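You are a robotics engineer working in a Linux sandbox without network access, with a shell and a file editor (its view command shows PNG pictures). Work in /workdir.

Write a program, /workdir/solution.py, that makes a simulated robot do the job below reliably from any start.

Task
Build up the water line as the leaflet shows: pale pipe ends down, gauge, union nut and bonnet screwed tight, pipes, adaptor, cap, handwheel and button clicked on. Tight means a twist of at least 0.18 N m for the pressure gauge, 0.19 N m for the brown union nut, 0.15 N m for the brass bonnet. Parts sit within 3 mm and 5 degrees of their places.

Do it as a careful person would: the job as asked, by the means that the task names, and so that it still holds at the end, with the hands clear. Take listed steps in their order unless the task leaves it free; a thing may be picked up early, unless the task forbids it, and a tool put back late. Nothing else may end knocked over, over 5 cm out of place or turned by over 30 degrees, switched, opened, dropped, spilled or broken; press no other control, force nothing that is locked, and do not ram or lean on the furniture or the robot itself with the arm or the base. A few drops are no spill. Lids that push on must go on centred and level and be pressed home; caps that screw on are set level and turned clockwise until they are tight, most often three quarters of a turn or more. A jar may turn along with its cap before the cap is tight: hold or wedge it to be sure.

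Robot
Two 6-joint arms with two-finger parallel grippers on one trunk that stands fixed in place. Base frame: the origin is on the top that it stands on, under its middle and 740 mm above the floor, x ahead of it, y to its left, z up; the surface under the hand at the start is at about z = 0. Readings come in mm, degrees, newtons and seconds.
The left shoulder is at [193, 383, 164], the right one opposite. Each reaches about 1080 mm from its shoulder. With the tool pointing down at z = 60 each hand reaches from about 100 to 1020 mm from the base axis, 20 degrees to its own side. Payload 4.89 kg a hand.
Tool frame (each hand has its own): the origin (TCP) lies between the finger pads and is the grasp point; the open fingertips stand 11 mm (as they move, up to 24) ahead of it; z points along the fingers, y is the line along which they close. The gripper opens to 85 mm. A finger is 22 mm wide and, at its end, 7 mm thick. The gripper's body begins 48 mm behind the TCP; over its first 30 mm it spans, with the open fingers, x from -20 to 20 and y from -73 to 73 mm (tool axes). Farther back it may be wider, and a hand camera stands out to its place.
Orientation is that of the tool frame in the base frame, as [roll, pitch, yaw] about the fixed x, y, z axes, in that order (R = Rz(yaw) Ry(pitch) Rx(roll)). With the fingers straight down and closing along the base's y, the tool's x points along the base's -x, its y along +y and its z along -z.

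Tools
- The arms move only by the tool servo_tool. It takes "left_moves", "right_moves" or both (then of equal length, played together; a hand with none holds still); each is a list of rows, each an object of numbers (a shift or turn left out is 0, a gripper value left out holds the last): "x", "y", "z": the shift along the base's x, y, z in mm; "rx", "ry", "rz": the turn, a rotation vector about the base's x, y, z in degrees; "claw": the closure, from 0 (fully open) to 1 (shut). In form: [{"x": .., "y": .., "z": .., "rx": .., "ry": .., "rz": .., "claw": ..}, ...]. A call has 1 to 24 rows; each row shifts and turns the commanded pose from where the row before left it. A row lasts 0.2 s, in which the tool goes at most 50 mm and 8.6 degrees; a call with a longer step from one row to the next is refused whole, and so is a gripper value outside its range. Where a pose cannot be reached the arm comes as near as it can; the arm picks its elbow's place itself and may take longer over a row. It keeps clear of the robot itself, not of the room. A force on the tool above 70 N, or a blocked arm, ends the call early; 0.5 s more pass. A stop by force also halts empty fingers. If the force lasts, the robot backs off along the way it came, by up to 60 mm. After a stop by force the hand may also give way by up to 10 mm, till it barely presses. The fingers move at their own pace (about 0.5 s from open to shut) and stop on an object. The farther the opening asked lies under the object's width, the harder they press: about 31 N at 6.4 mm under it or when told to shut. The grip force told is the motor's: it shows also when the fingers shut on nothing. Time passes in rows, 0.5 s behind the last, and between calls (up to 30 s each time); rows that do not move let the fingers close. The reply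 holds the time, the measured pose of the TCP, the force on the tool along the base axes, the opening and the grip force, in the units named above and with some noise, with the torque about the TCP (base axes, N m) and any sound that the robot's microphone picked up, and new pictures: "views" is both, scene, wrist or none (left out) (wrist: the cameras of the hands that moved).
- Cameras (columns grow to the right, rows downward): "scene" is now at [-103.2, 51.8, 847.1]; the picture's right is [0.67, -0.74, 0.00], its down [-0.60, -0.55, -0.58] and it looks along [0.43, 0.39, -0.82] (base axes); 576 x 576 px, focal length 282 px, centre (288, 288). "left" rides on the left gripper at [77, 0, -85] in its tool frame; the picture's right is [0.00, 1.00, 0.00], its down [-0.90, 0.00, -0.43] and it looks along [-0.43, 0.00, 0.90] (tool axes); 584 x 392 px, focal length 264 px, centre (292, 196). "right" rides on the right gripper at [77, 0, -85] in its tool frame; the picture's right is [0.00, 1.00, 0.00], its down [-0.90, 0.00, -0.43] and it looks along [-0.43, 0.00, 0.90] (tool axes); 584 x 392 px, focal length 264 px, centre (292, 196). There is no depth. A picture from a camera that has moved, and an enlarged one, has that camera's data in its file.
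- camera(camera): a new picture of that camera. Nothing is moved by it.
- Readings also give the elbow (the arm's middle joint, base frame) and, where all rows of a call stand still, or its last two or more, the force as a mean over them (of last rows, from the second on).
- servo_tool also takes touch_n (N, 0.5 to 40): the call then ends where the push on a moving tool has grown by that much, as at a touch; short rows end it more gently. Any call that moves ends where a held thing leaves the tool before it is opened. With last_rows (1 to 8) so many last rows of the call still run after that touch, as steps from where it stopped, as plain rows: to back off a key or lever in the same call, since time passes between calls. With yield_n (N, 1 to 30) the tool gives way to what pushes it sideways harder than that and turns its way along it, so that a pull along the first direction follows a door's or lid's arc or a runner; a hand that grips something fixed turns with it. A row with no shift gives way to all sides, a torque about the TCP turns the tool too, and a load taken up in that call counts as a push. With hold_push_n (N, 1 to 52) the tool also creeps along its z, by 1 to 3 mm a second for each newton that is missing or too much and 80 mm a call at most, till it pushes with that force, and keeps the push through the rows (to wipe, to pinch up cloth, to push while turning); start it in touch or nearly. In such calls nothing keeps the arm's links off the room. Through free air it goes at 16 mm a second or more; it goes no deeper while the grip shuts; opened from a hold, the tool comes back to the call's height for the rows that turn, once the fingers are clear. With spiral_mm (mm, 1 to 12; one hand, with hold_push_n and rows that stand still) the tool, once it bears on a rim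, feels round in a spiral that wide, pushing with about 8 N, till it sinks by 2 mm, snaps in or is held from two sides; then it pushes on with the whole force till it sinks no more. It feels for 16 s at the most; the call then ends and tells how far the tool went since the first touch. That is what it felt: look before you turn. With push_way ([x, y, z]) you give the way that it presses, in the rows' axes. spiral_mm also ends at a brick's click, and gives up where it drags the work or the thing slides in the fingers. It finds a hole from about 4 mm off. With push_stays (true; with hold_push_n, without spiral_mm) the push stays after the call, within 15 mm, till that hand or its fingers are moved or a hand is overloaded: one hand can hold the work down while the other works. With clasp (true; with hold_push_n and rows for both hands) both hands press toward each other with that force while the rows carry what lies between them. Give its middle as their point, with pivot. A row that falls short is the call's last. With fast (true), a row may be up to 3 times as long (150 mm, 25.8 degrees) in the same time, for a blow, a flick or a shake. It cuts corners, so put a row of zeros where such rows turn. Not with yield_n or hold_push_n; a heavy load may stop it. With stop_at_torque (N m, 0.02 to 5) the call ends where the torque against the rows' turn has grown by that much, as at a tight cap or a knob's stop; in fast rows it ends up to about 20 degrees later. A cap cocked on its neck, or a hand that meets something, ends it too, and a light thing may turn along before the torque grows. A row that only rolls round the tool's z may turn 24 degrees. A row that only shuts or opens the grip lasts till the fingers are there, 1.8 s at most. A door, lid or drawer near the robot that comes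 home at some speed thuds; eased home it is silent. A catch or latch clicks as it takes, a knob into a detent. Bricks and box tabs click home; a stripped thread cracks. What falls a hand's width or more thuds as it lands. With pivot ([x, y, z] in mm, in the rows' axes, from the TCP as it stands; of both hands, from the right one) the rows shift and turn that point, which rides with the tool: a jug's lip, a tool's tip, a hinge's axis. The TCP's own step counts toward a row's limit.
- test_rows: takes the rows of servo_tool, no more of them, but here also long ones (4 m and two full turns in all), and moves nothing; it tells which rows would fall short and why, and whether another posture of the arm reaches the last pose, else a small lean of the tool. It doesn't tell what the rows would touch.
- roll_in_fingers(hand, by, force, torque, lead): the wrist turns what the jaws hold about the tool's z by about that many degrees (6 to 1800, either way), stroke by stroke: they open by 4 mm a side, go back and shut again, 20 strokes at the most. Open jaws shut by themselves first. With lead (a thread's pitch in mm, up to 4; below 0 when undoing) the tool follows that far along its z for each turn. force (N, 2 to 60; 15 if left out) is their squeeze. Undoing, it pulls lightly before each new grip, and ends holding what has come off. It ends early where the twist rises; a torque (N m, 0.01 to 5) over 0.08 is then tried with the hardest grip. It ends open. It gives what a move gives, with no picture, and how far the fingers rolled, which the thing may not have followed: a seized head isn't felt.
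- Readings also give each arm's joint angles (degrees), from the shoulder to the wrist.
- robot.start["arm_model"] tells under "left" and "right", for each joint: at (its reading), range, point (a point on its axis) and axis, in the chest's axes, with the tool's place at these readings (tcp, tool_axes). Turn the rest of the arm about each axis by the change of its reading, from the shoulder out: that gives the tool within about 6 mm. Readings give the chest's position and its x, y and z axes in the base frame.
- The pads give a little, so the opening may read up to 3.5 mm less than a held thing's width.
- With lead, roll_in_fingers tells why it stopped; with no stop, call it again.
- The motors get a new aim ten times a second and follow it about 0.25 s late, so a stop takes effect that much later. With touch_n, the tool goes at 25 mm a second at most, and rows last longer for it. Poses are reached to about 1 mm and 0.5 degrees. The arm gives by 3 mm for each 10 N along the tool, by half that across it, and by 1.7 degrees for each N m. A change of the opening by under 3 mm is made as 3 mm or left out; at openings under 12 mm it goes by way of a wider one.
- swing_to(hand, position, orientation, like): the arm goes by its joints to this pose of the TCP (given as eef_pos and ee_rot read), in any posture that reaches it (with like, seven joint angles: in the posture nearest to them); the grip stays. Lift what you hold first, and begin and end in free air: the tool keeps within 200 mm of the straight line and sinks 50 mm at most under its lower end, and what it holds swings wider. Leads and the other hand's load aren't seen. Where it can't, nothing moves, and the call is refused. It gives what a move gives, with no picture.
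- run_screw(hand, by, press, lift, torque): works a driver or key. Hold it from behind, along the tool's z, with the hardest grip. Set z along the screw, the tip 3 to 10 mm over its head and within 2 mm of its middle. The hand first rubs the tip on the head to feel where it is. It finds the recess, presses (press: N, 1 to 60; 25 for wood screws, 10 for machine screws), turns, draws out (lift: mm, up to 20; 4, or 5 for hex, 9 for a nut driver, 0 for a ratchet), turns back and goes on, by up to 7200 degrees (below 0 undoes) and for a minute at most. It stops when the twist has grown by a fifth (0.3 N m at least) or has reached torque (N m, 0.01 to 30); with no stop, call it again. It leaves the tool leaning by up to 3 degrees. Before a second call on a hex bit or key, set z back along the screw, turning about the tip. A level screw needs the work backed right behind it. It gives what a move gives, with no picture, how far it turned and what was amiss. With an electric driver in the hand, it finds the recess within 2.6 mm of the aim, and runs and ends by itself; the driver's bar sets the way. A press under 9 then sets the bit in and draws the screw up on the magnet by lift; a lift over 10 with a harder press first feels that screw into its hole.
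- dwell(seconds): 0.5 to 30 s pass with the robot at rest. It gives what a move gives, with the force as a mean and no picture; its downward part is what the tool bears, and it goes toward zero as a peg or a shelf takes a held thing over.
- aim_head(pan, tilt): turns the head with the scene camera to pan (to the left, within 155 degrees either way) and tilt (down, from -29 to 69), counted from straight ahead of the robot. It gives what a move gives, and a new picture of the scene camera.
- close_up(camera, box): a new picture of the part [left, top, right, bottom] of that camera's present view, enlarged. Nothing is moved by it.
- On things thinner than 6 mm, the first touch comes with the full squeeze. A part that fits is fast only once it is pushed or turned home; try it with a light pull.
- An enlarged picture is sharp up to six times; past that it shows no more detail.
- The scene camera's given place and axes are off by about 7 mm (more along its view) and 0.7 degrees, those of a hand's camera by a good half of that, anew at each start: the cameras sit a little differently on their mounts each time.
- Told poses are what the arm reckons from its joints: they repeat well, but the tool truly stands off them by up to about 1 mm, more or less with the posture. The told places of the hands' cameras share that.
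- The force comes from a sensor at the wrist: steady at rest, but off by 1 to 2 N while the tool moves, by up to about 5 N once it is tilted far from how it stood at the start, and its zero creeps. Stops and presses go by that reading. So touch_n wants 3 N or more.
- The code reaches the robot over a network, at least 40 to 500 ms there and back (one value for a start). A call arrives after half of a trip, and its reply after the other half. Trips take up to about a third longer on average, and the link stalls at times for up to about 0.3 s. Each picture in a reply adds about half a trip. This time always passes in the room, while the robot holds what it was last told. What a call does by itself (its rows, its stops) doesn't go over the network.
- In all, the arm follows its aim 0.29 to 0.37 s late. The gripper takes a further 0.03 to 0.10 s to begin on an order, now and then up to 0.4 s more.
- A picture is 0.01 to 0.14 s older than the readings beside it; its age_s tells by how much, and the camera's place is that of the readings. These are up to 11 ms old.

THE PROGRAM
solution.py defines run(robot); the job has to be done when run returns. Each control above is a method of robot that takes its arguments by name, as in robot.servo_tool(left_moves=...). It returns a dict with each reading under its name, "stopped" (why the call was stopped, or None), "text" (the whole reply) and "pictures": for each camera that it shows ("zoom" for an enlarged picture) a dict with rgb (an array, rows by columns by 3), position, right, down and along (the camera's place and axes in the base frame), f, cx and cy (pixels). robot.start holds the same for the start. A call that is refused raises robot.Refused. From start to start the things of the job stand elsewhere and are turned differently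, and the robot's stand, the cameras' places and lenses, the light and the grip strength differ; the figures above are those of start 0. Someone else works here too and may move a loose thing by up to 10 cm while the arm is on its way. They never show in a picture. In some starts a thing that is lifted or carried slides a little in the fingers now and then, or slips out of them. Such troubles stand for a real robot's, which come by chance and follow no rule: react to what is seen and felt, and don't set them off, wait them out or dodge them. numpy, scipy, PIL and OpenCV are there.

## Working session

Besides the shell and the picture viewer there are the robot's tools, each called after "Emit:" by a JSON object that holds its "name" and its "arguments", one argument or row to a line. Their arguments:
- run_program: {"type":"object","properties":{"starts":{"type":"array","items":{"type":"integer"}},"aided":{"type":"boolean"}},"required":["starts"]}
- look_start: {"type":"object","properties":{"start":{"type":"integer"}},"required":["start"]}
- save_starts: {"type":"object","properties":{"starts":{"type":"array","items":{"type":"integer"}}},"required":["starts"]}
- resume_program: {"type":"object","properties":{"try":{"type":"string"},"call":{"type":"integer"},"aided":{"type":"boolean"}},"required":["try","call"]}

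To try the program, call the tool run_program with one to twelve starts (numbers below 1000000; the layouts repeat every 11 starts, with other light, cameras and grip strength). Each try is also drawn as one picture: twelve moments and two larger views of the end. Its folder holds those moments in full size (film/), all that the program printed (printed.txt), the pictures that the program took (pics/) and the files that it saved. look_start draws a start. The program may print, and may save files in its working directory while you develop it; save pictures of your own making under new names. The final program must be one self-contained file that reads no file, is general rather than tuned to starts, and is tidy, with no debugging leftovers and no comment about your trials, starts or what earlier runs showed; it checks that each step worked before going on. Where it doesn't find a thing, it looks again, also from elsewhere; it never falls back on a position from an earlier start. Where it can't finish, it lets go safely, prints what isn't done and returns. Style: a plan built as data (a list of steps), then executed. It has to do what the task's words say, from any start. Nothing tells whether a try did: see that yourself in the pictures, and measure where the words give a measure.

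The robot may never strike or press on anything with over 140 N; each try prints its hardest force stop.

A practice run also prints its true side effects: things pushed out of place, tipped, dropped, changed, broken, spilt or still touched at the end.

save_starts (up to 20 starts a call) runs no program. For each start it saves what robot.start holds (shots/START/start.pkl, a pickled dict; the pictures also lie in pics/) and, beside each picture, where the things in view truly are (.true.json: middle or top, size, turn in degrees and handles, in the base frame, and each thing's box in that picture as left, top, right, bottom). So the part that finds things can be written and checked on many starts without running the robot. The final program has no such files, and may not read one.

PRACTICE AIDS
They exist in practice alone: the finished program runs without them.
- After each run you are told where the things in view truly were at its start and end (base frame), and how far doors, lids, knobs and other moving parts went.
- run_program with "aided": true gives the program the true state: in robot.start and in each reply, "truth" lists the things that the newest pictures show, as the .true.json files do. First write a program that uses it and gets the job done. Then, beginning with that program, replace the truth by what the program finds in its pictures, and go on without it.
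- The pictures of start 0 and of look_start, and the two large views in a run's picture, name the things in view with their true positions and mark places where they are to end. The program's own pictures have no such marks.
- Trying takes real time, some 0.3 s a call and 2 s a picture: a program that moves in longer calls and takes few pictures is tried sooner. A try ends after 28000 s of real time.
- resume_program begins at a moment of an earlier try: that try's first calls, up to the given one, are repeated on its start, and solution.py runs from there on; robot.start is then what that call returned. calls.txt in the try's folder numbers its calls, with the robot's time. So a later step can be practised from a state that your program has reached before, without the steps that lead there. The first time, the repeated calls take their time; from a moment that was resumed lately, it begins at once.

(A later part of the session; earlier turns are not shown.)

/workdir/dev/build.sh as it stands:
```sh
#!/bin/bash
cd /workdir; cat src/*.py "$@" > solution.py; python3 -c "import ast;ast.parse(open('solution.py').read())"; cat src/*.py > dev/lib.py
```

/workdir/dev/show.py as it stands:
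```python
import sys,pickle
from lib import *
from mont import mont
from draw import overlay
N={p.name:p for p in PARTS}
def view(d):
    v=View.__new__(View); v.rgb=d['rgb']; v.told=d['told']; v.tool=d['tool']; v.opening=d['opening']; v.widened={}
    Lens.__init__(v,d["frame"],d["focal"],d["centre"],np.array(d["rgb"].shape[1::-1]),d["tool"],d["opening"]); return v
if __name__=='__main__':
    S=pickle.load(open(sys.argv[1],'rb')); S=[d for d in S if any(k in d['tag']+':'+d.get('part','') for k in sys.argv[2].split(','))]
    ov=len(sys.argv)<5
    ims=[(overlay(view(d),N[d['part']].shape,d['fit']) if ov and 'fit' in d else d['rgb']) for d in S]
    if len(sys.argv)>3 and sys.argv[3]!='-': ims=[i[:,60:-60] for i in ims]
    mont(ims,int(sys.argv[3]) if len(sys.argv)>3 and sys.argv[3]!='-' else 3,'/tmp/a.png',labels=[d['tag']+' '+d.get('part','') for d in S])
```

```bash
cd /workdir; cat src/90_plan.py dev/d0.py dev/fake.py dev/f1.py
```

```text
# ---------------------------------------------------------------- the plan

@dataclass(frozen=True)
class Step:
    part: Part
    joint: str            # "set", "click" or "screw"
    port: Port
    guides: tuple         # what it is lined up with, as it comes down
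    meets: float          # the part's height over the bench where its joint begins to resist
    seat: float           # and where it is home
    lead: float = 0       # of a thread
    twist: float = 0      # that counts as tight, in N m
    steadied: Part = None


PLAN = (
    Step(JUMPER, "set", VALVE, (VALVE,), meets=54.0, seat=54.0),
    Step(GASKET, "set", UNION, (UNION,), meets=66.0, seat=63.3),
    Step(LONG_PIPE, "click", TEE, (TEE,), meets=53.5, seat=52.3),
    Step(BONNET, "screw", VALVE, (JUMPER, VALVE), meets=66.3, seat=61.3, lead=1.8, twist=0.15),
    Step(TAIL, "set", UNION, (GASKET,), meets=72.0, seat=69.2),
    Step(ADAPTOR, "click", TEE, (LONG_PIPE,), meets=121.0, seat=119.0),
    Step(DOME, "set", VALVE, (BONNET,), meets=64.0, seat=64.0),
    Step(NUT, "screw", UNION, (TAIL,), meets=67.9, seat=60.5, lead=2.5, twist=0.19),
    Step(STRAINER, "set", TEE, (ADAPTOR,), meets=152.0, seat=150.0),
    Step(GAUGE, "screw", TEE, (STRAINER,), meets=159.2, seat=153.2, lead=2.1, twist=0.18, steadied=ADAPTOR),
    Step(HANDWHEEL, "click", VALVE, (BONNET,), meets=106.0, seat=104.2),
    Step(SHORT_PIPE, "click", UNION, (TAIL,), meets=87.5, seat=86.2),
    Step(BUTTON, "click", VALVE, (HANDWHEEL,), meets=123.0, seat=122.0),
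    Step(CAP, "click", UNION, (SHORT_PIPE,), meets=121.5, seat=120.2),
)


def run(robot):
    scout = Scout(robot)
    fitter, step = Fitter(scout), PLAN[0]
    try:
        scout.begin()
        for step in PLAN:
            fitter.do(step)
    except Trouble as trouble:
        print(f"Stopped: {trouble}.")
    for action in (lambda: fitter.free_hand(step), scout.park):
        try:
            action()
        except Trouble as trouble:
            print(f"The hand may not be clear: {trouble}.")
    left = [step.part.name for step in PLAN if step.part not in scout.bench.fitted]
    print(f"Not done: {', '.join(left)}." if left else "The water line is built.")
# ---- development wrapper: logs, keeps pictures, compares with the truth
import pickle,time,traceback,os
np.set_printoptions(suppress=True,precision=2,linewidth=200)
LOG=open('log.txt','w'); SHOTS=[]; CUR={}
def say(*a): print(f"{CUR.get('clock',0):.0f}",*a,file=LOG,flush=True)
def dump(v,**k): return dict(rgb=v.rgb,told=v.told,frame=v.frame,focal=v.focal,centre=v.centre,tool=v.tool,opening=v.opening,**k)
class Log:
    def __init__(s,r): s.r=r; s.start=r.start; s.Refused=r.Refused; s.f=open('moves.txt','w'); s.n=0
    def __getattr__(s,n):
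        def call(**k):
            r=getattr(s.r,n)(**k); s.n+=1; CUR['clock']=r.get('clock',CUR.get('clock',0)); CUR['call']=s.n
            if 'truth' in r: CUR['truth']=r['truth']
            if n=='servo_tool':
                side='left' if 'left_moves' in k else 'right'; rows=k[side+'_moves']
                tot=[round(sum(w.get(a,0) for w in rows),1) for a in ('x','y','z','rx','ry','rz')]
                ex=[l for l in r['text'].split('\n') if l and not l.startswith(('left_','right_','chest','clock','left joints','right joints','head','stops so far'))]
                ex=[l for l in ex if 'as much as was asked' not in l]
                p=CUR.get('porter'); P=''
                if p and p.part is not None and p.hand.side==side:
                    T=pose(r[side+'_eef_pos'],Rotation.from_euler('xyz',r[side+'_ee_rot'],degrees=True).as_rotvec(degrees=True)); P=(invert(p.bench.manifold)@T@p.held)[:3,3].round(1)
                print(s.n,r['clock'],side[0],len(rows),tot,round(85*(1-rows[0]['claw']),1) if 'claw' in rows[0] else '',{a:b for a,b in k.items() if 'moves' not in a} or '','->',r[side+'_eef_pos'],'P',P,'F',r[side+'_ft_force'],'M',r[side+'_moment'][2],'w',r[side+'_width'],r[side+'_grasp_force'],'STOP' if r['stopped'] else '',ex or '',file=s.f,flush=True)
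                if ex and any(w in ' '.join(ex) for w in('leant','thud','crack','left the','blocked','above 70','reach')): say('  !!',s.n,ex)
            return r
        return call
_locate=locate
def locate(model,views,guess,*a,**k):
    f,sup=_locate(model,views,guess,*a,**k); who=sys._getframe(1).f_code.co_name
    if who in('measure','in_hand','receiver','on_line'):
        part=next((p.name for p in PARTS if p.shape is model),'port'); c=apply(f,model.middle); t=next((t for t in CUR.get('truth',[]) if t['name']==part),None)
        d=c-apply(guess,model.middle)
        if who=='in_hand': d=d@views[0].tool[:3,:3]
        say(' ',who,part,'sup %.2f'%sup,'d',d.round(1),'lean %.1f'%lean(f),*(('| err',(c-t['centre']).round(0)[:2],'foot',t['foot_top_z'][0],'tilt',t['tilt']) if t else ()))
        for v in views: SHOTS.append(dump(v,tag=who,part=part,fit=f,guess=guess,sup=sup,clock=CUR['clock']))
    return f,sup
import sys
def wrap(cls,name,before=None,after=None):
    old=getattr(cls,name)
    def new(s,*a,**k):
        if before: before(s,*a,**k)
        r=old(s,*a,**k)
        if after: after(s,r,*a,**k)
        return r
    setattr(cls,name,new)
def state(sc): 
    b=sc.bench
    return dict(side=sc.hand.side,tone=sc.hand.tone,mount=sc.hand.mount,manifold=b.manifold,level=b.level,others=b.others,idle=b.idle,joints=sc.hand.joints,places={p.name:f for p,f in b.places.items()},fitted=[p.name for p in b.fitted],call=CUR['call'],start={k:v for k,v in CUR['start'].items() if k!='pictures'})
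STATES=[]
def before_do(s,step):
    CUR['porter']=s.porter; say('STEP',step.part.name,'call',CUR['call']); STATES.append(state(s.scout))
wrap(Fitter,'do',before_do)
def rec(s,step): say('TROUBLE',repr(sys.exc_info()[1]),'call',CUR['call'],[f.name for f in traceback.extract_tb(sys.exc_info()[2]) if f.name!='new']); STATES.append(state(s.scout))
wrap(Fitter,'recover',rec)
wrap(Porter,'take',after=lambda s,r,part,grip,turn:say('  take',r,'slant %.0f'%slant(s.hand.pose),'w',s.hand.opening,s.hand.read('grasp_force')))
wrap(Fitter,'bring',after=lambda s,r,step:say('  in at %.1f (meets %.1f)'%(s.height,step.meets),'snaps',s.hand.snaps-s.snaps))
wrap(Fitter,'click',after=lambda s,r,step:say('  snaps',s.hand.snaps-s.snaps))
SURV=[]
def charted(s,r,views):
    b=s.bench; say(' chart',{p.name.split()[-1]:(*apply(f,p.shape.middle)[:2].round().astype(int).tolist(),round(lean(f))) for p,f in b.places.items() if p not in b.fitted},'missing',[p.name for p in PARTS if p not in b.places])
    n=len(SURV); SURV.append(0); pickle.dump(dict(state(s),shots=[dict(dump(v,side=s.hand.side,tag=''),rgb=cv2.imencode('.jpg',v.rgb,[1,97,cv2.IMWRITE_JPEG_SAMPLING_FACTOR,cv2.IMWRITE_JPEG_SAMPLING_FACTOR_444])[1]) for v in views]),open(f'survey{n}.pkl','wb'))
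wrap(Scout,'chart',after=charted)
_run=run
def run(robot):
    CUR['start']=robot.start; t=time.process_time()
    try: _run(Log(robot))
    finally:
        for d in SHOTS: d['rgb']=cv2.imencode('.jpg',d['rgb'],[1,95,cv2.IMWRITE_JPEG_SAMPLING_FACTOR,cv2.IMWRITE_JPEG_SAMPLING_FACTOR_444])[1]
        pickle.dump(SHOTS,open('shots.pkl','wb')); pickle.dump(STATES,open('states.pkl','wb')); say('cpu',round(time.process_time()-t))
"kinematic stand-in for the robot: no physics, no pictures"
from show import *
np.set_printoptions(suppress=True,precision=2,linewidth=160)
class Fake:
    def __init__(s,start=None):
        s.start=start or pickle.load(open('/workdir/shots/0/start.pkl','rb')); s.r={k:v for k,v in s.start.items()}; s.arms={d:Arm(d,s.start) for d in('left','right')}; s.rows=0
        s.r['stopped']=None; s.r['text']=''
    def put(s,d,T):
        q=s.arms[d].joints([T])[0]
        s.r=dict(s.r); s.r[d+'_eef_pos']=T[:3,3]; s.r[d+'_ee_rot']=Rotation.from_matrix(T[:3,:3]).as_euler('xyz',degrees=True); s.r[d+'_joint angles']=np.insert(q,2,0)
        assert np.isfinite(q[0]),'unreachable'
    def servo_tool(s,**k):
        d='left' if 'left_moves' in k else 'right'
        T=pose(s.r[d+'_eef_pos'],Rotation.from_euler('xyz',s.r[d+'_ee_rot'],degrees=True).as_rotvec(degrees=True)); w=s.r[d+'_width']
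        for r in k[d+'_moves']:
            v=np.array([r.get(a,0) for a in('x','y','z','rx','ry','rz')]); T=pose(T[:3,3]+v[:3],v[3:])@pose(-T[:3,3])@T; s.rows+=1
            if 'claw' in r: w=85*(1-r['claw'])
        s.put(d,T); s.r[d+'_width']=w
        return s.r
from fake import *
D=pickle.load(open('/workdir/runs/029_start0/survey.pkl','rb'))
for d in D['shots']: print(d['frame'][:3,3].round(),d['joints'].round())
r=Fake(); s=Scout(r)
for h in (s.hand,s.other): h.settle(along(350-h.pose[2,3])@h.pose); h.grip(14)
for _ in range(2): s.change_hands(); s.park()
s.go(D['shots'][0]['tool']); s.bench.manifold=D['manifold']
class V: 
    def paint(s,t): pass
Hand.panorama=lambda h:V()
old=Planner.way
def way(p,a,b,o,l=None):
    w=old(p,a,b,o,l); print(a.round(),b.round(),p.arm.tool(np.array([b]))[0,:3,3].round(),None if w is None else len(w))
    if w is None:
        q=p.between(a,b); print([int(p.clear(q[i:i+1],o,2,l,2)[0]) for i in range(len(q))]); print(p.arm.self_gap(q,o).round()); print(p.arm.tool(q)[:,2,3].round())
    return w
Planner.way=way
s.survey(10)
```

```bash
cd /workdir; dev/build.sh dev/d0.py; wc -l solution.py
```

```text
2034 solution.py
```

Emit:
{"name": "run_program", "arguments": {
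  "starts": [5,8],
  "aided": true
}}

```text
start 5: the program ran to its end; ended at 1952 s after 1015 calls; force stops 0; side effects: none; picture: runs/031_start5/film.png
truly, at the start (base frame, mm): orange strainer washer middle [475.0, 490.0, 8.0], turned 168.0 degrees; black union gasket middle [403.0, 503.0, 6.0], turned -70.0 degrees; brown union tail middle [344.0, 634.0, 18.0], turned -17.0 degrees; brass jumper middle [407.0, 274.0, 15.0], turned 95.0 degrees; chrome cover dome middle [219.0, 141.0, 12.0], turned -123.0 degrees; long brown pipe middle [298.0, 744.0, 13.0], turned 79.0 degrees; blue adaptor middle [465.0, 640.0, 17.0], turned 85.0 degrees; brass bonnet middle [518.0, 125.0, 13.0], turned 47.0 degrees; brown union nut middle [263.0, 529.0, 12.0], turned 106.0 degrees; pressure gauge middle [152.0, 650.0, 23.0], turned -35.0 degrees; short brown pipe middle [467.0, 354.0, 13.0], turned -153.0 degrees; red handwheel middle [271.0, 381.0, 11.0], turned -10.0 degrees; white test cap middle [232.0, 636.0, 13.0], turned -93.0 degrees; blue index button middle [293.0, 160.0, 7.0], turned -154.0 degrees; red cement tile middle [440.0, -5.0, 8.0], turned -85.0 degrees; blue cement tile middle [355.0, -5.0, 8.0], turned 94.0 degrees
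truly, at the end (base frame, mm): orange strainer washer middle [475.0, 490.0, 8.0], turned 168.0 degrees; black union gasket middle [340.0, 425.0, 69.0], turned -75.0 degrees; brown union tail middle [340.0, 424.0, 87.0], turned -47.0 degrees; brass jumper middle [340.0, 329.0, 69.0], turned 110.0 degrees; chrome cover dome middle [219.0, 141.0, 12.0], turned -123.0 degrees; long brown pipe middle [340.0, 520.0, 95.0], turned 168.0 degrees; blue adaptor middle [411.0, 652.0, 21.0], turned -13.0 degrees; brass bonnet middle [340.0, 330.0, 90.0], turned 16.0 degrees; brown union nut middle [263.0, 529.0, 12.0], turned 106.0 degrees; pressure gauge middle [152.0, 650.0, 23.0], turned -35.0 degrees; short brown pipe middle [467.0, 354.0, 13.0], turned -153.0 degrees; red handwheel middle [271.0, 381.0, 11.0], turned -10.0 degrees; white test cap middle [232.0, 636.0, 13.0], turned -93.0 degrees; blue index button middle [293.0, 160.0, 7.0], turned -154.0 degrees; orange socket tester middle [300.0, 825.0, 35.0], turned -90.0 degrees; white dimmer knob middle [230.0, 820.0, 8.0], turned -90.0 degrees
blue adaptor: the blue adaptor doesn't find its way in; looking again
blue adaptor: the blue adaptor doesn't find its way in; looking again
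blue adaptor: the blue adaptor doesn't find its way in; looking again
blue adaptor: the blue adaptor doesn't find its way in; looking again
blue adaptor: the blue adaptor doesn't find its way in; looking again
blue adaptor: the blue adaptor doesn't find its way in; looking again
blue adaptor: the blue adaptor doesn't find its way in; looking again
blue adaptor: the blue adaptor doesn't find its way in; looking again
Stopped: the blue adaptor would not go on.
Not done: blue adaptor, chrome cover dome, brown union nut, orange strainer washer, pressure gauge, red handwheel, short brown pipe, blue index button, white test cap.

start 8: the program ran to its end; ended at 2125 s after 1037 calls; force stops 0; side effects: none; picture: runs/031_start8/film.png
truly, at the start (base frame, mm): orange strainer washer middle [318.0, -55.0, 8.0], turned 165.0 degrees; black union gasket middle [183.0, -313.0, 6.0], turned 104.0 degrees; brown union tail middle [407.0, -225.0, 18.0], turned 91.0 degrees; brass jumper middle [258.0, -461.0, 15.0], turned -77.0 degrees; chrome cover dome middle [420.0, -322.0, 12.0], turned 55.0 degrees; long brown pipe middle [268.0, 14.0, 13.0], turned 91.0 degrees; blue adaptor middle [101.0, -105.0, 17.0], turned 165.0 degrees; brass bonnet middle [218.0, -528.0, 13.0], turned 53.0 degrees; brown union nut middle [261.0, -370.0, 12.0], turned 11.0 degrees; pressure gauge middle [233.0, -148.0, 23.0], turned 66.0 degrees; short brown pipe middle [562.0, 5.0, 13.0], turned -91.0 degrees; red handwheel middle [354.0, -514.0, 11.0], turned -67.0 degrees; white test cap middle [445.0, -147.0, 13.0], turned 54.0 degrees; blue index button middle [422.0, -534.0, 7.0], turned -99.0 degrees; orange socket tester middle [300.0, 125.0, 35.0], turned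 -90.0 degrees; green cross spacer middle [260.0, -805.0, 13.0], turned -90.0 degrees
truly, at the end (base frame, mm): orange strainer washer middle [318.0, -55.0, 8.0], turned 165.0 degrees; black union gasket middle [340.0, -275.0, 69.0], turned 90.0 degrees; brown union tail middle [339.0, -276.0, 87.0], turned 91.0 degrees; chrome cover dome middle [420.0, -322.0, 12.0], turned 55.0 degrees; long brown pipe middle [340.0, -180.0, 95.0], turned -60.0 degrees; blue adaptor middle [442.0, -229.0, 21.0], turned -93.0 degrees; brass bonnet middle [340.0, -370.0, 90.0], turned -173.0 degrees; brown union nut middle [261.0, -370.0, 12.0], turned 11.0 degrees; pressure gauge middle [233.0, -148.0, 23.0], turned 66.0 degrees; short brown pipe middle [562.0, 5.0, 13.0], turned -91.0 degrees; red handwheel middle [354.0, -514.0, 11.0], turned -67.0 degrees; white test cap middle [445.0, -147.0, 13.0], turned 54.0 degrees; blue index button middle [422.0, -534.0, 7.0], turned -99.0 degrees; green cross spacer middle [260.0, -745.0, 13.0], turned -78.0 degrees; green cross spacer middle [260.0, -805.0, 13.0], turned -90.0 degrees; red cement tile middle [355.0, -790.0, 8.0], turned 177.0 degrees
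brass jumper: the fingers missed the brass jumper; looking again
blue adaptor: the blue adaptor doesn't find its way in; looking again
blue adaptor: the blue adaptor doesn't find its way in; looking again
blue adaptor: the blue adaptor doesn't find its way in; looking again
blue adaptor: the blue adaptor doesn't find its way in; looking again
blue adaptor: the blue adaptor doesn't find its way in; looking again
blue adaptor: the blue adaptor doesn't find its way in; looking again
blue adaptor: the blue adaptor doesn't find its way in; looking again
blue adaptor: the blue adaptor doesn't find its way in; looking again
Stopped: the blue adaptor would not go on.
Not done: blue adaptor, chrome cover dome, brown union nut, orange strainer washer, pressure gauge, red handwheel, short brown pipe, blue index button, white test cap.
```

```bash
cd /workdir; head -75 runs/031_start5/log.txt | cut -c1-260; echo; head -40 runs/031_start8/log.txt | cut -c1-260
```

```text
152  chart {'button': (293, 159, 0), 'cap': (232, 636, 0), 'adaptor': (466, 639, 90), 'pipe': (299, 744, 90), 'handwheel': (271, 380, 0), 'bonnet': (518, 124, 90), 'gauge': (152, 650, 0), 'nut': (263, 529, 0), 'tail': (344, 634, 0), 'gasket': (402, 502, 0), 'j
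152 STEP brass jumper call 98
186   measure brass jumper sup 0.80 d [0.3 1.3 0. ] lean 0.0 | err [ 0. -0.] foot 0.0 tilt 0
193   take True slant 0 w 5.7 39.0
199   in_hand brass jumper sup 0.83 d [ 0.2  0.  -1.3] lean 0.2 | err [ 0. -1.] foot 130.0 tilt 1
199   receiver port sup 0.96 d [ 0.3 -0.3  0. ] lean 0.0
209   in at 55.1 (meets 54.0) snaps 0
220   on_line brass jumper sup 0.88 d [-0.  -0.9  0.2] lean 0.4 | err [-0. -1.] foot 54.0 tilt 0
220 STEP black union gasket call 119
228   measure black union gasket sup 0.98 d [ 0.2 -0.1  0. ] lean 0.0 | err [ 0. -1.] foot 0.0 tilt 0
228   measure black union gasket sup 0.38 d [ 2.9 -0.1  0. ] lean 180.0 | err [ 0. -1.] foot 0.0 tilt 0
234   take True slant 0 w 23.7 6.1
240   in_hand black union gasket sup 0.83 d [ 0.2  0.4 -1.2] lean 0.3 | err [ 1. -1.] foot 130.0 tilt 0
240   receiver port sup 0.87 d [-0.1  0.   0. ] lean 0.0
248   in at 66.1 (meets 66.0) snaps 0
266   on_line black union gasket sup 0.91 d [ 0.  -0.5  0.1] lean 0.2 | err [ 0. -1.] foot 63.0 tilt 0
266 STEP long brown pipe call 140
272   measure long brown pipe sup 0.83 d [0.6 0.6 0. ] lean 90.0 | err [0. 0.] foot 0.0 tilt 90
278   take True slant 30 w 24.9 40.4
287   in_hand long brown pipe sup 0.81 d [-0.2  0.6  0.7] lean 0.4 | err [ 1. -0.] foot 40.0 tilt 0
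300   measure long brown pipe sup 0.71 d [ 1.2 -0.7  0. ] lean 0.0 | err [-0. -0.] foot 0.0 tilt 0
300   measure long brown pipe sup 0.65 d [ 1.2 -3.1  0. ] lean 180.0 | err [-0. -0.] foot 0.0 tilt 0
307   take True slant 0 w 24.9 40.6
313   in_hand long brown pipe sup 0.76 d [-0.2  0.4 -0.2] lean 0.4 | err [0. 0.] foot 130.0 tilt 0
313   receiver port sup 0.94 d [-0.2  0.1  0. ] lean 0.0
342   in at 53.1 (meets 53.5) snaps 0
348   snaps 1
358   on_line long brown pipe sup 0.77 d [-0.1  0.1  0.4] lean 0.2 | err [ 0. -1.] foot 52.0 tilt 0
358 STEP brass bonnet call 176
365   measure brass bonnet sup 0.83 d [ 0.2 -0.8  0. ] lean 90.0 | err [ 0. -2.] foot 0.0 tilt 90
372   take True slant 23 w 30.9 41.0
378   in_hand brass bonnet sup 0.84 d [0.1 0.6 0.3] lean 89.9 | err [ 0. -1.] foot 39.0 tilt 90
391   measure brass bonnet sup 0.67 d [-0.6  1.   0. ] lean 90.0 | err [ 0. -2.] foot 0.0 tilt 90
397   take True slant 30 w 30.9 40.8
406   in_hand brass bonnet sup 0.82 d [ 1.2 -0.5  0.7] lean 0.3 | err [ 0. -2.] foot 39.0 tilt 0
420   measure brass bonnet sup 0.72 d [-0.1  0.   0. ] lean 0.0 | err [-0. -1.] foot 0.0 tilt 0
427   take True slant 0 w 30.9 40.8
434   in_hand brass bonnet sup 0.79 d [ 0.3 -0.4 -0. ] lean 0.3 | err [ 1. -0.] foot 142.0 tilt 0
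434   receiver brass jumper sup 0.91 d [ 0.2 -0.8  0. ] lean 0.0 | err [ 0. -1.] foot 54.0 tilt 0
434   receiver port sup 0.97 d [ 0.3 -0.   0. ] lean 0.0
444   in at 67.3 (meets 66.3) snaps 0
586   on_line brass bonnet sup 0.76 d [-0.2 -0.4  1.4] lean 1.2 | err [-0. -1.] foot 61.0 tilt 0
586 STEP brown union tail call 280
591   measure brown union tail sup 0.82 d [0.7 0.5 0. ] lean 0.0 | err [-0. -1.] foot 0.0 tilt 0
591   measure brown union tail sup 0.39 d [ 0.7 -0.9  0. ] lean 180.0 | err [ 2. -3.] foot 0.0 tilt 0
591   measure brown union tail sup 0.34 d [-1.9 -0.3  0. ] lean 95.0 | err [-4.  1.] foot 0.0 tilt 0
598   take True slant 0 w 32.1 40.7
606   in_hand brown union tail sup 0.95 d [ 0.3  0.4 -0.3] lean 0.2 | err [-0. -1.] foot 135.0 tilt 0
606   receiver black union gasket sup 0.96 d [-0.  -0.7  0. ] lean 0.0 | err [ 0. -2.] foot 63.0 tilt 0
614   in at 69.6 (meets 72.0) snaps 0
627   on_line brown union tail sup 0.93 d [ 0.3 -1.2  0. ] lean 0.1 | err [ 0. -1.] foot 69.0 tilt 0
627 STEP blue adaptor call 298
633   measure blue adaptor sup 0.94 d [0.8 0.7 0. ] lean 90.0 | err [ 1. -1.] foot 0.0 tilt 90
640   take True slant 30 w 33.9 40.2
650   in_hand blue adaptor sup 0.96 d [-0.2  0.4  1.4] lean 0.2 | err [ 1. -1.] foot 39.0 tilt 0
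664   measure blue adaptor sup 0.92 d [0.5 0.3 0. ] lean 0.0 | err [ 1. -1.] foot 0.0 tilt 0
664   measure blue adaptor sup 0.30 d [0.  1.3 0. ] lean 180.0 | err [-2. -2.] foot 0.0 tilt 0
670   take True slant 0 w 33.9 40.6
677   in_hand blue adaptor sup 0.93 d [-0.1 -0.9  0.1] lean 0.5 | err [ 1. -1.] foot 197.0 tilt 0
677   receiver long brown pipe sup 0.82 d [-0.1 -0.1  0. ] lean 0.0 | err [ 0. -1.] foot 52.0 tilt 0
707 TROUBLE Trouble("the blue adaptor doesn't find its way in") call 335 ['do', 'bring']
804  chart {'button': (293, 159, 0), 'cap': (232, 638, 0), 'nut': (263, 529, 0), 'gauge': (152, 650, 0), 'handwheel': (270, 380, 0), 'adaptor': (392, 652, 0), 'pipe': (467, 352, 90), 'washer': (475, 489, 0), 'dome': (218, 139, 0)} missing []
829   measure blue adaptor sup 0.95 d [0.2 0.2 0. ] lean 0.0 | err [ 0. -1.] foot 0.0 tilt 0
829   measure blue adaptor sup 0.37 d [1.  0.2 0. ] lean 180.0 | err [-1.  2.] foot 0.0 tilt 0
836   take True slant 0 w 33.9 40.9
843   in_hand blue adaptor sup 0.96 d [-0.1 -0.4  0. ] lean 0.4 | err [-0. -2.] foot 197.0 tilt 1
843   receiver long brown pipe sup 0.86 d [0.1 0.6 0. ] lean 0.0 | err [ 0. -0.] foot 52.0 tilt 0
886 TROUBLE Trouble("the blue adaptor doesn't find its way in") call 424 ['do', 'bring']
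968  chart {'button': (293, 159, 0), 'cap': (232, 637, 0), 'nut': (263, 529, 0), 'handwheel': (270, 380, 0), 'gauge': (152, 650, 0), 'adaptor': (412, 654, 0), 'pipe': (467, 352, 90), 'washer': (475, 489, 0), 'dome': (219, 139, 0)} missing []
994   measure blue adaptor sup 0.97 d [0.4 0.1 0. ] lean 0.0 | err [ 1. -1.] foot 0.0 tilt 0
994   measure blue adaptor sup 0.34 d [ 0.2 -0.7  0. ] lean 180.0 | err [-0.  2.] foot 0.0 tilt 0
1001   take True slant 0 w 33.9 40.5
1007   in_hand blue adaptor sup 0.95 d [-0.  -0.7 -0. ] lean 0.6 | err [-0. -2.] foot 197.0 tilt 0
1007   receiver long brown pipe sup 0.83 d [-0.   0.5  0. ] lean 0.0 | err [ 0. -0.] foot 52.0 tilt 0
1045 TROUBLE Trouble("the blue adaptor doesn't find its way in") call 510 ['do', 'bring']

160  chart {'button': (422, -534, 0), 'handwheel': (354, -514, 0), 'gasket': (183, -313, 0), 'bonnet': (218, -529, 90), 'gauge': (234, -149, 0), 'cap': (444, -147, 0), 'adaptor': (100, -105, 90), 'pipe': (268, 13, 90), 'washer': (318, -56, 0), 'jumper': (258, 
160 STEP brass jumper call 99
195   measure brass jumper sup 0.85 d [ 1.  -0.7  0. ] lean 0.0 | err [-0. -0.] foot 0.0 tilt 0
203 TROUBLE Trouble('the fingers missed the brass jumper') call 105 ['do', 'bring', 'fetch', 'take']
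288  chart {'button': (422, -534, 0), 'handwheel': (354, -513, 0), 'bonnet': (218, -528, 90), 'adaptor': (101, -106, 90), 'gauge': (234, -150, 0), 'cap': (445, -147, 0), 'gasket': (183, -313, 0), 'jumper': (281, -537, 0), 'washer': (318, -56, 0), 'pipe': (269,
322   measure brass jumper sup 0.91 d [-0.1 -0.6  0. ] lean 0.0 | err [0. 0.] foot 0.0 tilt 0
329   take True slant 0 w 5.6 22.4
336   in_hand brass jumper sup 0.88 d [ 0.   0.2 -1.9] lean 0.8 | err [0. 1.] foot 130.0 tilt 1
336   receiver port sup 0.97 d [-0.   0.1  0. ] lean 0.0
348   in at 55.6 (meets 54.0) snaps 0
362   on_line brass jumper sup 0.90 d [ 0.1 -0.5 -0.3] lean 0.4 | err [0. 1.] foot 54.0 tilt 0
362 STEP black union gasket call 189
370   measure black union gasket sup 0.93 d [-0.2  0.4  0. ] lean 0.0 | err [1. 0.] foot 0.0 tilt 0
370   measure black union gasket sup 0.41 d [-0.7  0.1  0. ] lean 180.0 | err [0. 1.] foot 0.0 tilt 0
377   take True slant 22 w 25.6 3.2
385   in_hand black union gasket sup 0.95 d [ 1.   0.4 -1. ] lean 0.5 | err [-0.  0.] foot 40.0 tilt 0
399   measure black union gasket sup 0.95 d [ 0.3 -0.1  0. ] lean 0.0 | err [1. 1.] foot 0.0 tilt 0
399   measure black union gasket sup 0.37 d [ 0.6 -0.6  0. ] lean 180.0 | err [ 2. -1.] foot 0.0 tilt 0
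407   take True slant 0 w 26.0 3.6
415   in_hand black union gasket sup 0.92 d [0.  0.1 0.4] lean 0.4 | err [0. 0.] foot 129.0 tilt 0
415   receiver port sup 0.93 d [-0.4  0.   0. ] lean 0.0
424   in at 63.2 (meets 66.0) snaps 0
434   on_line black union gasket sup 0.86 d [-0.6 -0.2 -0.7] lean 0.3 | err [-1. -0.] foot 63.0 tilt 0
434 STEP long brown pipe call 223
446   measure long brown pipe sup 0.87 d [-0.1 -0.1  0. ] lean 90.0 | err [-0. -1.] foot 0.0 tilt 90
453   take True slant 37 w 24.8 23.8
466   in_hand long brown pipe sup 0.92 d [-0.9 -0.5  1.3] lean 0.3 | err [-1.  0.] foot 40.0 tilt 0
480   measure long brown pipe sup 0.78 d [ 1.3 -0.3  0. ] lean 0.0 | err [-1. -0.] foot 0.0 tilt 0
480   measure long brown pipe sup 0.74 d [3.3 0.4 0. ] lean 180.0 | err [-1. -0.] foot 0.0 tilt 0
488   take True slant 0 w 24.8 23.9
495   in_hand long brown pipe sup 0.89 d [-0.1 -0.2  0.9] lean 0.7 | err [-0.  0.] foot 130.0 tilt 1
495   receiver port sup 0.98 d [ 0.1 -0.3  0. ] lean 0.0
507   in at 52.5 (meets 53.5) snaps 0
514   snaps 1
527   on_line long brown pipe sup 0.79 d [-0.1 -0.2 -0. ] lean 0.5 | err [-0. -0.] foot 52.0 tilt 0
527 STEP brass bonnet call 261
539   measure brass bonnet sup 0.65 d [-0.2  0.5  0. ] lean 90.0 | err [ 1. -1.] foot 0.0 tilt 90
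547   take True slant 52 w 30.8 23.3
557   in_hand brass bonnet sup 0.87 d [ 0.4  0.  -1.7] lean 0.2 | err [-0. -2.] foot 39.0 tilt 1
571   measure brass bonnet sup 0.74 d [ 1.2 -1.3  0. ] lean 0.0 | err [-1.  0.] foot 0.0 tilt 0
```

```bash
cd /workdir; awk '$1>=322 && $1<=345' runs/031_start5/moves.txt | cut -c1-300; echo; awk '$1>=150 && $1<=176' runs/031_start5/moves.txt | cut -c1-300
```

```text
322 676.9 l 11 [-119.9, -73.0, 136.8, 0.1, 0.1, -0.1]   -> [340.9, 519.3, 229.7] P [  0.7  95.4 196.6] F [0.3, 0.3, -0.7] M -0.04 w 33.9 41.0  
325 681.1 l 12 [-1.5, 0.3, -53.2, 0.2, -0.5, -0.1]  {'touch_n': 5} -> [339.7, 519.0, 177.5] P [  0.2  94.3 144.3] F [-0.2, 0.3, -0.1] M -0.01 w 33.9 40.4  
326 685.3 l 24 [-0.3, 0.6, -21.0, 0.0, 0.0, -0.1]  {'touch_n': 4} -> [339.7, 519.6, 164.8] P [  0.2  94.9 131.6] F [0.9, 0.8, 0.1] M -0.01 w 33.9 40.7 STOP 
327 689.7 l 2 [0.0, 0.0, 0.0, 0.0, 0.0, 0.0]  {'hold_push_n': 6, 'spiral_mm': 3} -> [340.0, 520.0, 158.3] P [  0.4  94.9 125.1] F [0.5, 0.6, 0.8] M -0.01 w 33.9 40.9 STOP ['the left tool went since the first touch: [0.4, 0.4, -5.7]', 'stopped in row 2 (left hand): it sank and bears again, or is held
328 690.9 l 2 [0.0, 0.0, 0.5, 0.0, 0.0, 0.0]   -> [340.0, 519.9, 158.4] P [  0.3  94.8 125.2] F [0.2, 0.6, -2.4] M -0.01 w 33.9 41.1  
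329 692.4 l 10 [0.0, 0.0, -8.2, 0.0, 0.0, 0.0]  {'touch_n': 5} -> [340.1, 520.0, 158.3] P [  0.4  94.9 125.1] F [-0.4, 0.0, 0.7] M -0.02 w 33.9 40.8 STOP 
330 697.0 l 2 [0.0, 0.0, 0.0, 0.0, 0.0, 0.0]  {'hold_push_n': 6, 'spiral_mm': 3} -> [339.8, 520.0, 157.4] P [  0.4  95.2 124.2] F [0.2, -0.2, 0.7] M -0.03 w 33.9 40.8 STOP ['the left tool went since the first touch: [-0.3, -0.3, -0.8]', 'stopped in row 2 (left hand): it sank and bears again, or is h
331 698.2 l 2 [0.0, 0.0, 0.5, 0.0, 0.0, 0.0]   -> [339.8, 520.1, 157.4] P [  0.4  95.3 124.2] F [0.4, -0.5, 0.5] M -0.02 w 33.9 41.0  
332 699.9 l 9 [0.0, 0.0, -7.2, 0.0, 0.0, 0.0]  {'touch_n': 5} -> [339.8, 520.0, 157.4] P [  0.4  95.2 124.2] F [-0.2, -0.2, 0.7] M -0.04 w 33.9 40.8 STOP 
333 704.2 l 2 [0.0, 0.0, 0.0, 0.0, 0.0, 0.0]  {'hold_push_n': 6, 'spiral_mm': 3} -> [340.1, 519.6, 157.0] P [  0.5  95.  123.8] F [-1.1, 1.4, 0.4] M -0.03 w 33.9 40.6 STOP ['the left tool went since the first touch: [0.2, -0.4, -0.4]', 'stopped in row 2 (left hand): it sank and bears again, or is he
334 705.3 l 2 [0.0, 0.0, 0.5, 0.0, 0.0, 0.0]   -> [340.0, 519.6, 157.0] P [  0.4  95.  123.8] F [-0.1, 1.0, -2.6] M -0.05 w 33.9 40.5  
335 706.9 l 8 [0.0, 0.0, -6.8, 0.0, 0.0, 0.0]  {'touch_n': 5} -> [340.1, 519.7, 157.0] P [  0.5  95.1 123.8] F [-0.4, 0.2, 0.4] M -0.05 w 33.9 41.4 STOP 
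336 707.9 l 1 [0.0, 0.0, 0.0, 0.0, 0.0, 0.0]   -> [340.1, 519.7, 157.0] P [  0.5  95.1 123.8] F [-0.6, 0.0, 0.5] M -0.04 w 33.9 41.3  
337 709.2 l 3 [0.0, 0.0, 10.0, 0.0, 0.0, 0.0]   -> [340.0, 519.6, 167.1] P [  0.4  95.  133.9] F [-0.1, 0.1, -0.8] M -0.06 w 33.9 40.8  
338 711.2 l 6 [0.0, 0.0, 50.0, 0.0, 0.0, 0.0]   -> [339.7, 519.2, 216.8] P [  0.1  94.6 183.6] F [-0.1, 0.3, -0.6] M -0.04 w 33.9 40.8  
339 714.3 l 11 [51.3, 131.8, -133.5, 0.0, -0.0, 0.0]   -> [391.7, 651.4, 83.6] P [ 51.8 226.9  50.4] F [-0.5, -0.1, -0.2] M -0.03 w 33.9 41.1  
340 718.9 l 21 [-0.7, -0.4, -60.3, 0.0, 0.0, 0.0]  {'touch_n': 3} -> [392.1, 651.7, 33.2] P [ 52.2 227.2  -0. ] F [-0.3, 0.3, 0.8] M -0.02 w 33.9 41.3 STOP 
341 720.0 l 1 [0, 0, 0, 0, 0, 0] 46.0  -> [391.8, 651.4, 33.1] P [ 51.9 226.9  -0.1] F [-0.3, 0.2, 0.5] M -0.03 w 45.9 0.0  
342 722.0 l 6 [-0.2, -0.4, 50.0, 0.0, 0.0, 0.0]   -> [391.4, 650.9, 82.7] P  F [-0.2, 0.1, -0.2] M -0.05 w 45.9 0.0  
343 723.1 l 1 [0, 0, 0, 0, 0, 0] 14.0  -> [391.2, 650.6, 83.6] P  F [-0.1, 0.3, 0.1] M -0.03 w 14.1 0.1  
344 727.5 l 14 [-233.0, 197.3, 258.0, -15.6, 19.9, 16.1]   -> [158.7, 847.3, 341.1] P  F [0.2, 0.9, 0.9] M 0.01 w 14.1 0.1  

151 288.9 l 2 [-0.7, 0.3, -14.4, 0.0, -0.4, 0.0]   -> [434.0, 731.3, 77.9] P [111.1 307.1  24.8] F [-1.6, -2.9, 0.1] M 0.41 w 24.9 41.1  
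152 290.8 l 6 [-0.7, 0.3, -20.8, -0.2, -0.1, 0.1]  {'touch_n': 4} -> [433.4, 731.8, 56.7] P [110.7 307.2   3.7] F [-1.4, -2.9, 0.2] M 0.4 w 24.9 40.9  
153 293.1 l 12 [0.0, 0.0, -10.0, 0.0, 0.0, 0.0]  {'touch_n': 3} -> [433.1, 732.0, 53.0] P [110.4 307.4  -0. ] F [-1.3, -2.6, 0.9] M 0.38 w 24.9 40.5 STOP 
154 294.3 l 1 [0, 0, 0, 0, 0, 0] 37.0  -> [433.1, 732.0, 53.0] P [110.4 307.4  -0. ] F [-1.2, -2.9, 0.2] M 0.39 w 36.9 0.0  
155 296.3 l 6 [-43.5, 0.1, 24.7, 0.0, 0.0, 0.0]   -> [389.1, 732.0, 77.1] P  F [-1.4, -3.2, 0.0] M 0.44 w 36.9 0.0  
156 300.0 l 14 [61.4, -1.1, 84.2, 23.3, 54.8, -44.3]   -> [450.7, 730.0, 161.2] P  F [-0.6, -0.3, 0.8] M -0.01 w 36.9 0.1  
158 301.7 l 2 [-0.7, 0.8, -9.3, -0.2, -0.1, -0.2]   -> [450.0, 731.3, 152.2] P  F [-0.4, 0.0, 0.5] M -0.02 w 36.9 0.1  
159 305.4 l 15 [-0.0, -0.5, -65.3, -0.1, -0.1, 0.3]  {'touch_n': 7} -> [450.4, 731.7, 86.0] P  F [-0.2, -0.2, 0.5] M -0.03 w 36.9 0.1  
160 306.6 l 1 [0, 0, 0, 0, 0, 0] 0.0  -> [450.4, 731.7, 86.1] P  F [-0.1, 0.1, 0.9] M -0.01 w 24.9 40.6  
161 308.0 l 3 [0.0, 0.0, 10.0, 0.0, 0.0, 0.0]   -> [450.1, 731.4, 95.9] P [109.  306.6   9.8] F [-0.5, 0.1, -0.3] M -0.05 w 24.9 39.9  
162 310.0 l 6 [0.0, 0.0, 50.0, 0.0, 0.0, 0.0]   -> [450.2, 731.4, 146.4] P [109.1 306.6  60.3] F [-0.5, -0.1, 0.0] M -0.05 w 24.9 40.6  
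163 313.4 l 13 [-109.3, -211.6, 69.9, 0.1, -0.1, -15.1]   -> [340.3, 520.1, 215.8] P [ -0.3  96.  129.7] F [-0.2, -0.2, 0.2] M -0.03 w 24.9 41.1  
166 317.7 l 12 [0.0, -0.7, -53.7, -0.4, 0.1, 0.1]  {'touch_n': 5} -> [340.4, 518.9, 162.2] P [ 0.3 94.4 76.3] F [-0.3, 0.2, 0.5] M -0.02 w 24.9 40.7  
167 320.8 l 24 [-0.1, 0.5, -21.4, 0.1, 0.3, 0.1]  {'touch_n': 4} -> [340.7, 519.8, 153.0] P [-0.2 95.2 67.1] F [-0.7, 1.0, 0.7] M -0.01 w 24.9 41.0 STOP 
168 340.4 l 2 [0.0, 0.0, 0.0, 0.0, 0.0, 0.0]  {'hold_push_n': 6, 'spiral_mm': 3} -> [340.9, 518.8, 138.9] P [-0.7 96.  53. ] F [0.8, 5.1, 6.5] M -0.03 w 24.9 40.3  ['the left tool went since the first touch: [0.5, -0.3, -0.4]']
169 341.6 l 2 [0.0, 0.0, 0.5, 0.0, 0.0, 0.0]   -> [340.6, 519.1, 139.0] P [-0.8 95.9 53.1] F [1.8, 3.8, 4.1] M -0.02 w 24.9 40.7  
170 344.4 l 11 [0.0, 0.0, -9.8, 0.0, 0.0, 0.0]  {'touch_n': 22} -> [340.4, 520.0, 137.8] P [-1.1 96.7 51.9] F [-0.5, -0.1, 1.3] M -0.04 w 24.9 40.6 STOP ['heard: snap']
171 345.6 l 1 [0, 0, 0, 0, 0, 0] 37.0  -> [340.4, 520.0, 137.7] P [-1.1 96.7 51.8] F [-0.1, -0.1, 0.3] M -0.03 w 37.2 0.1  
172 347.5 l 6 [0.5, -0.4, 50.0, 0.0, 0.0, 0.0]   -> [340.9, 519.6, 187.6] P  F [-0.4, 0.4, 0.0] M -0.04 w 37.2 0.1  
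173 353.2 l 24 [-14.6, 3.4, -7.4, 4.0, -4.9, -120.5]   -> [326.8, 524.0, 180.1] P  F [-0.2, 0.3, 0.4] M -0.04 w 37.2 0.0  
175 357.7 l 17 [9.5, -59.9, -18.1, 37.5, -19.2, 83.7]   -> [336.1, 464.2, 162.2] P  F [0.0, 0.0, -1.3] M 0.02 w 37.2 0.1  
```

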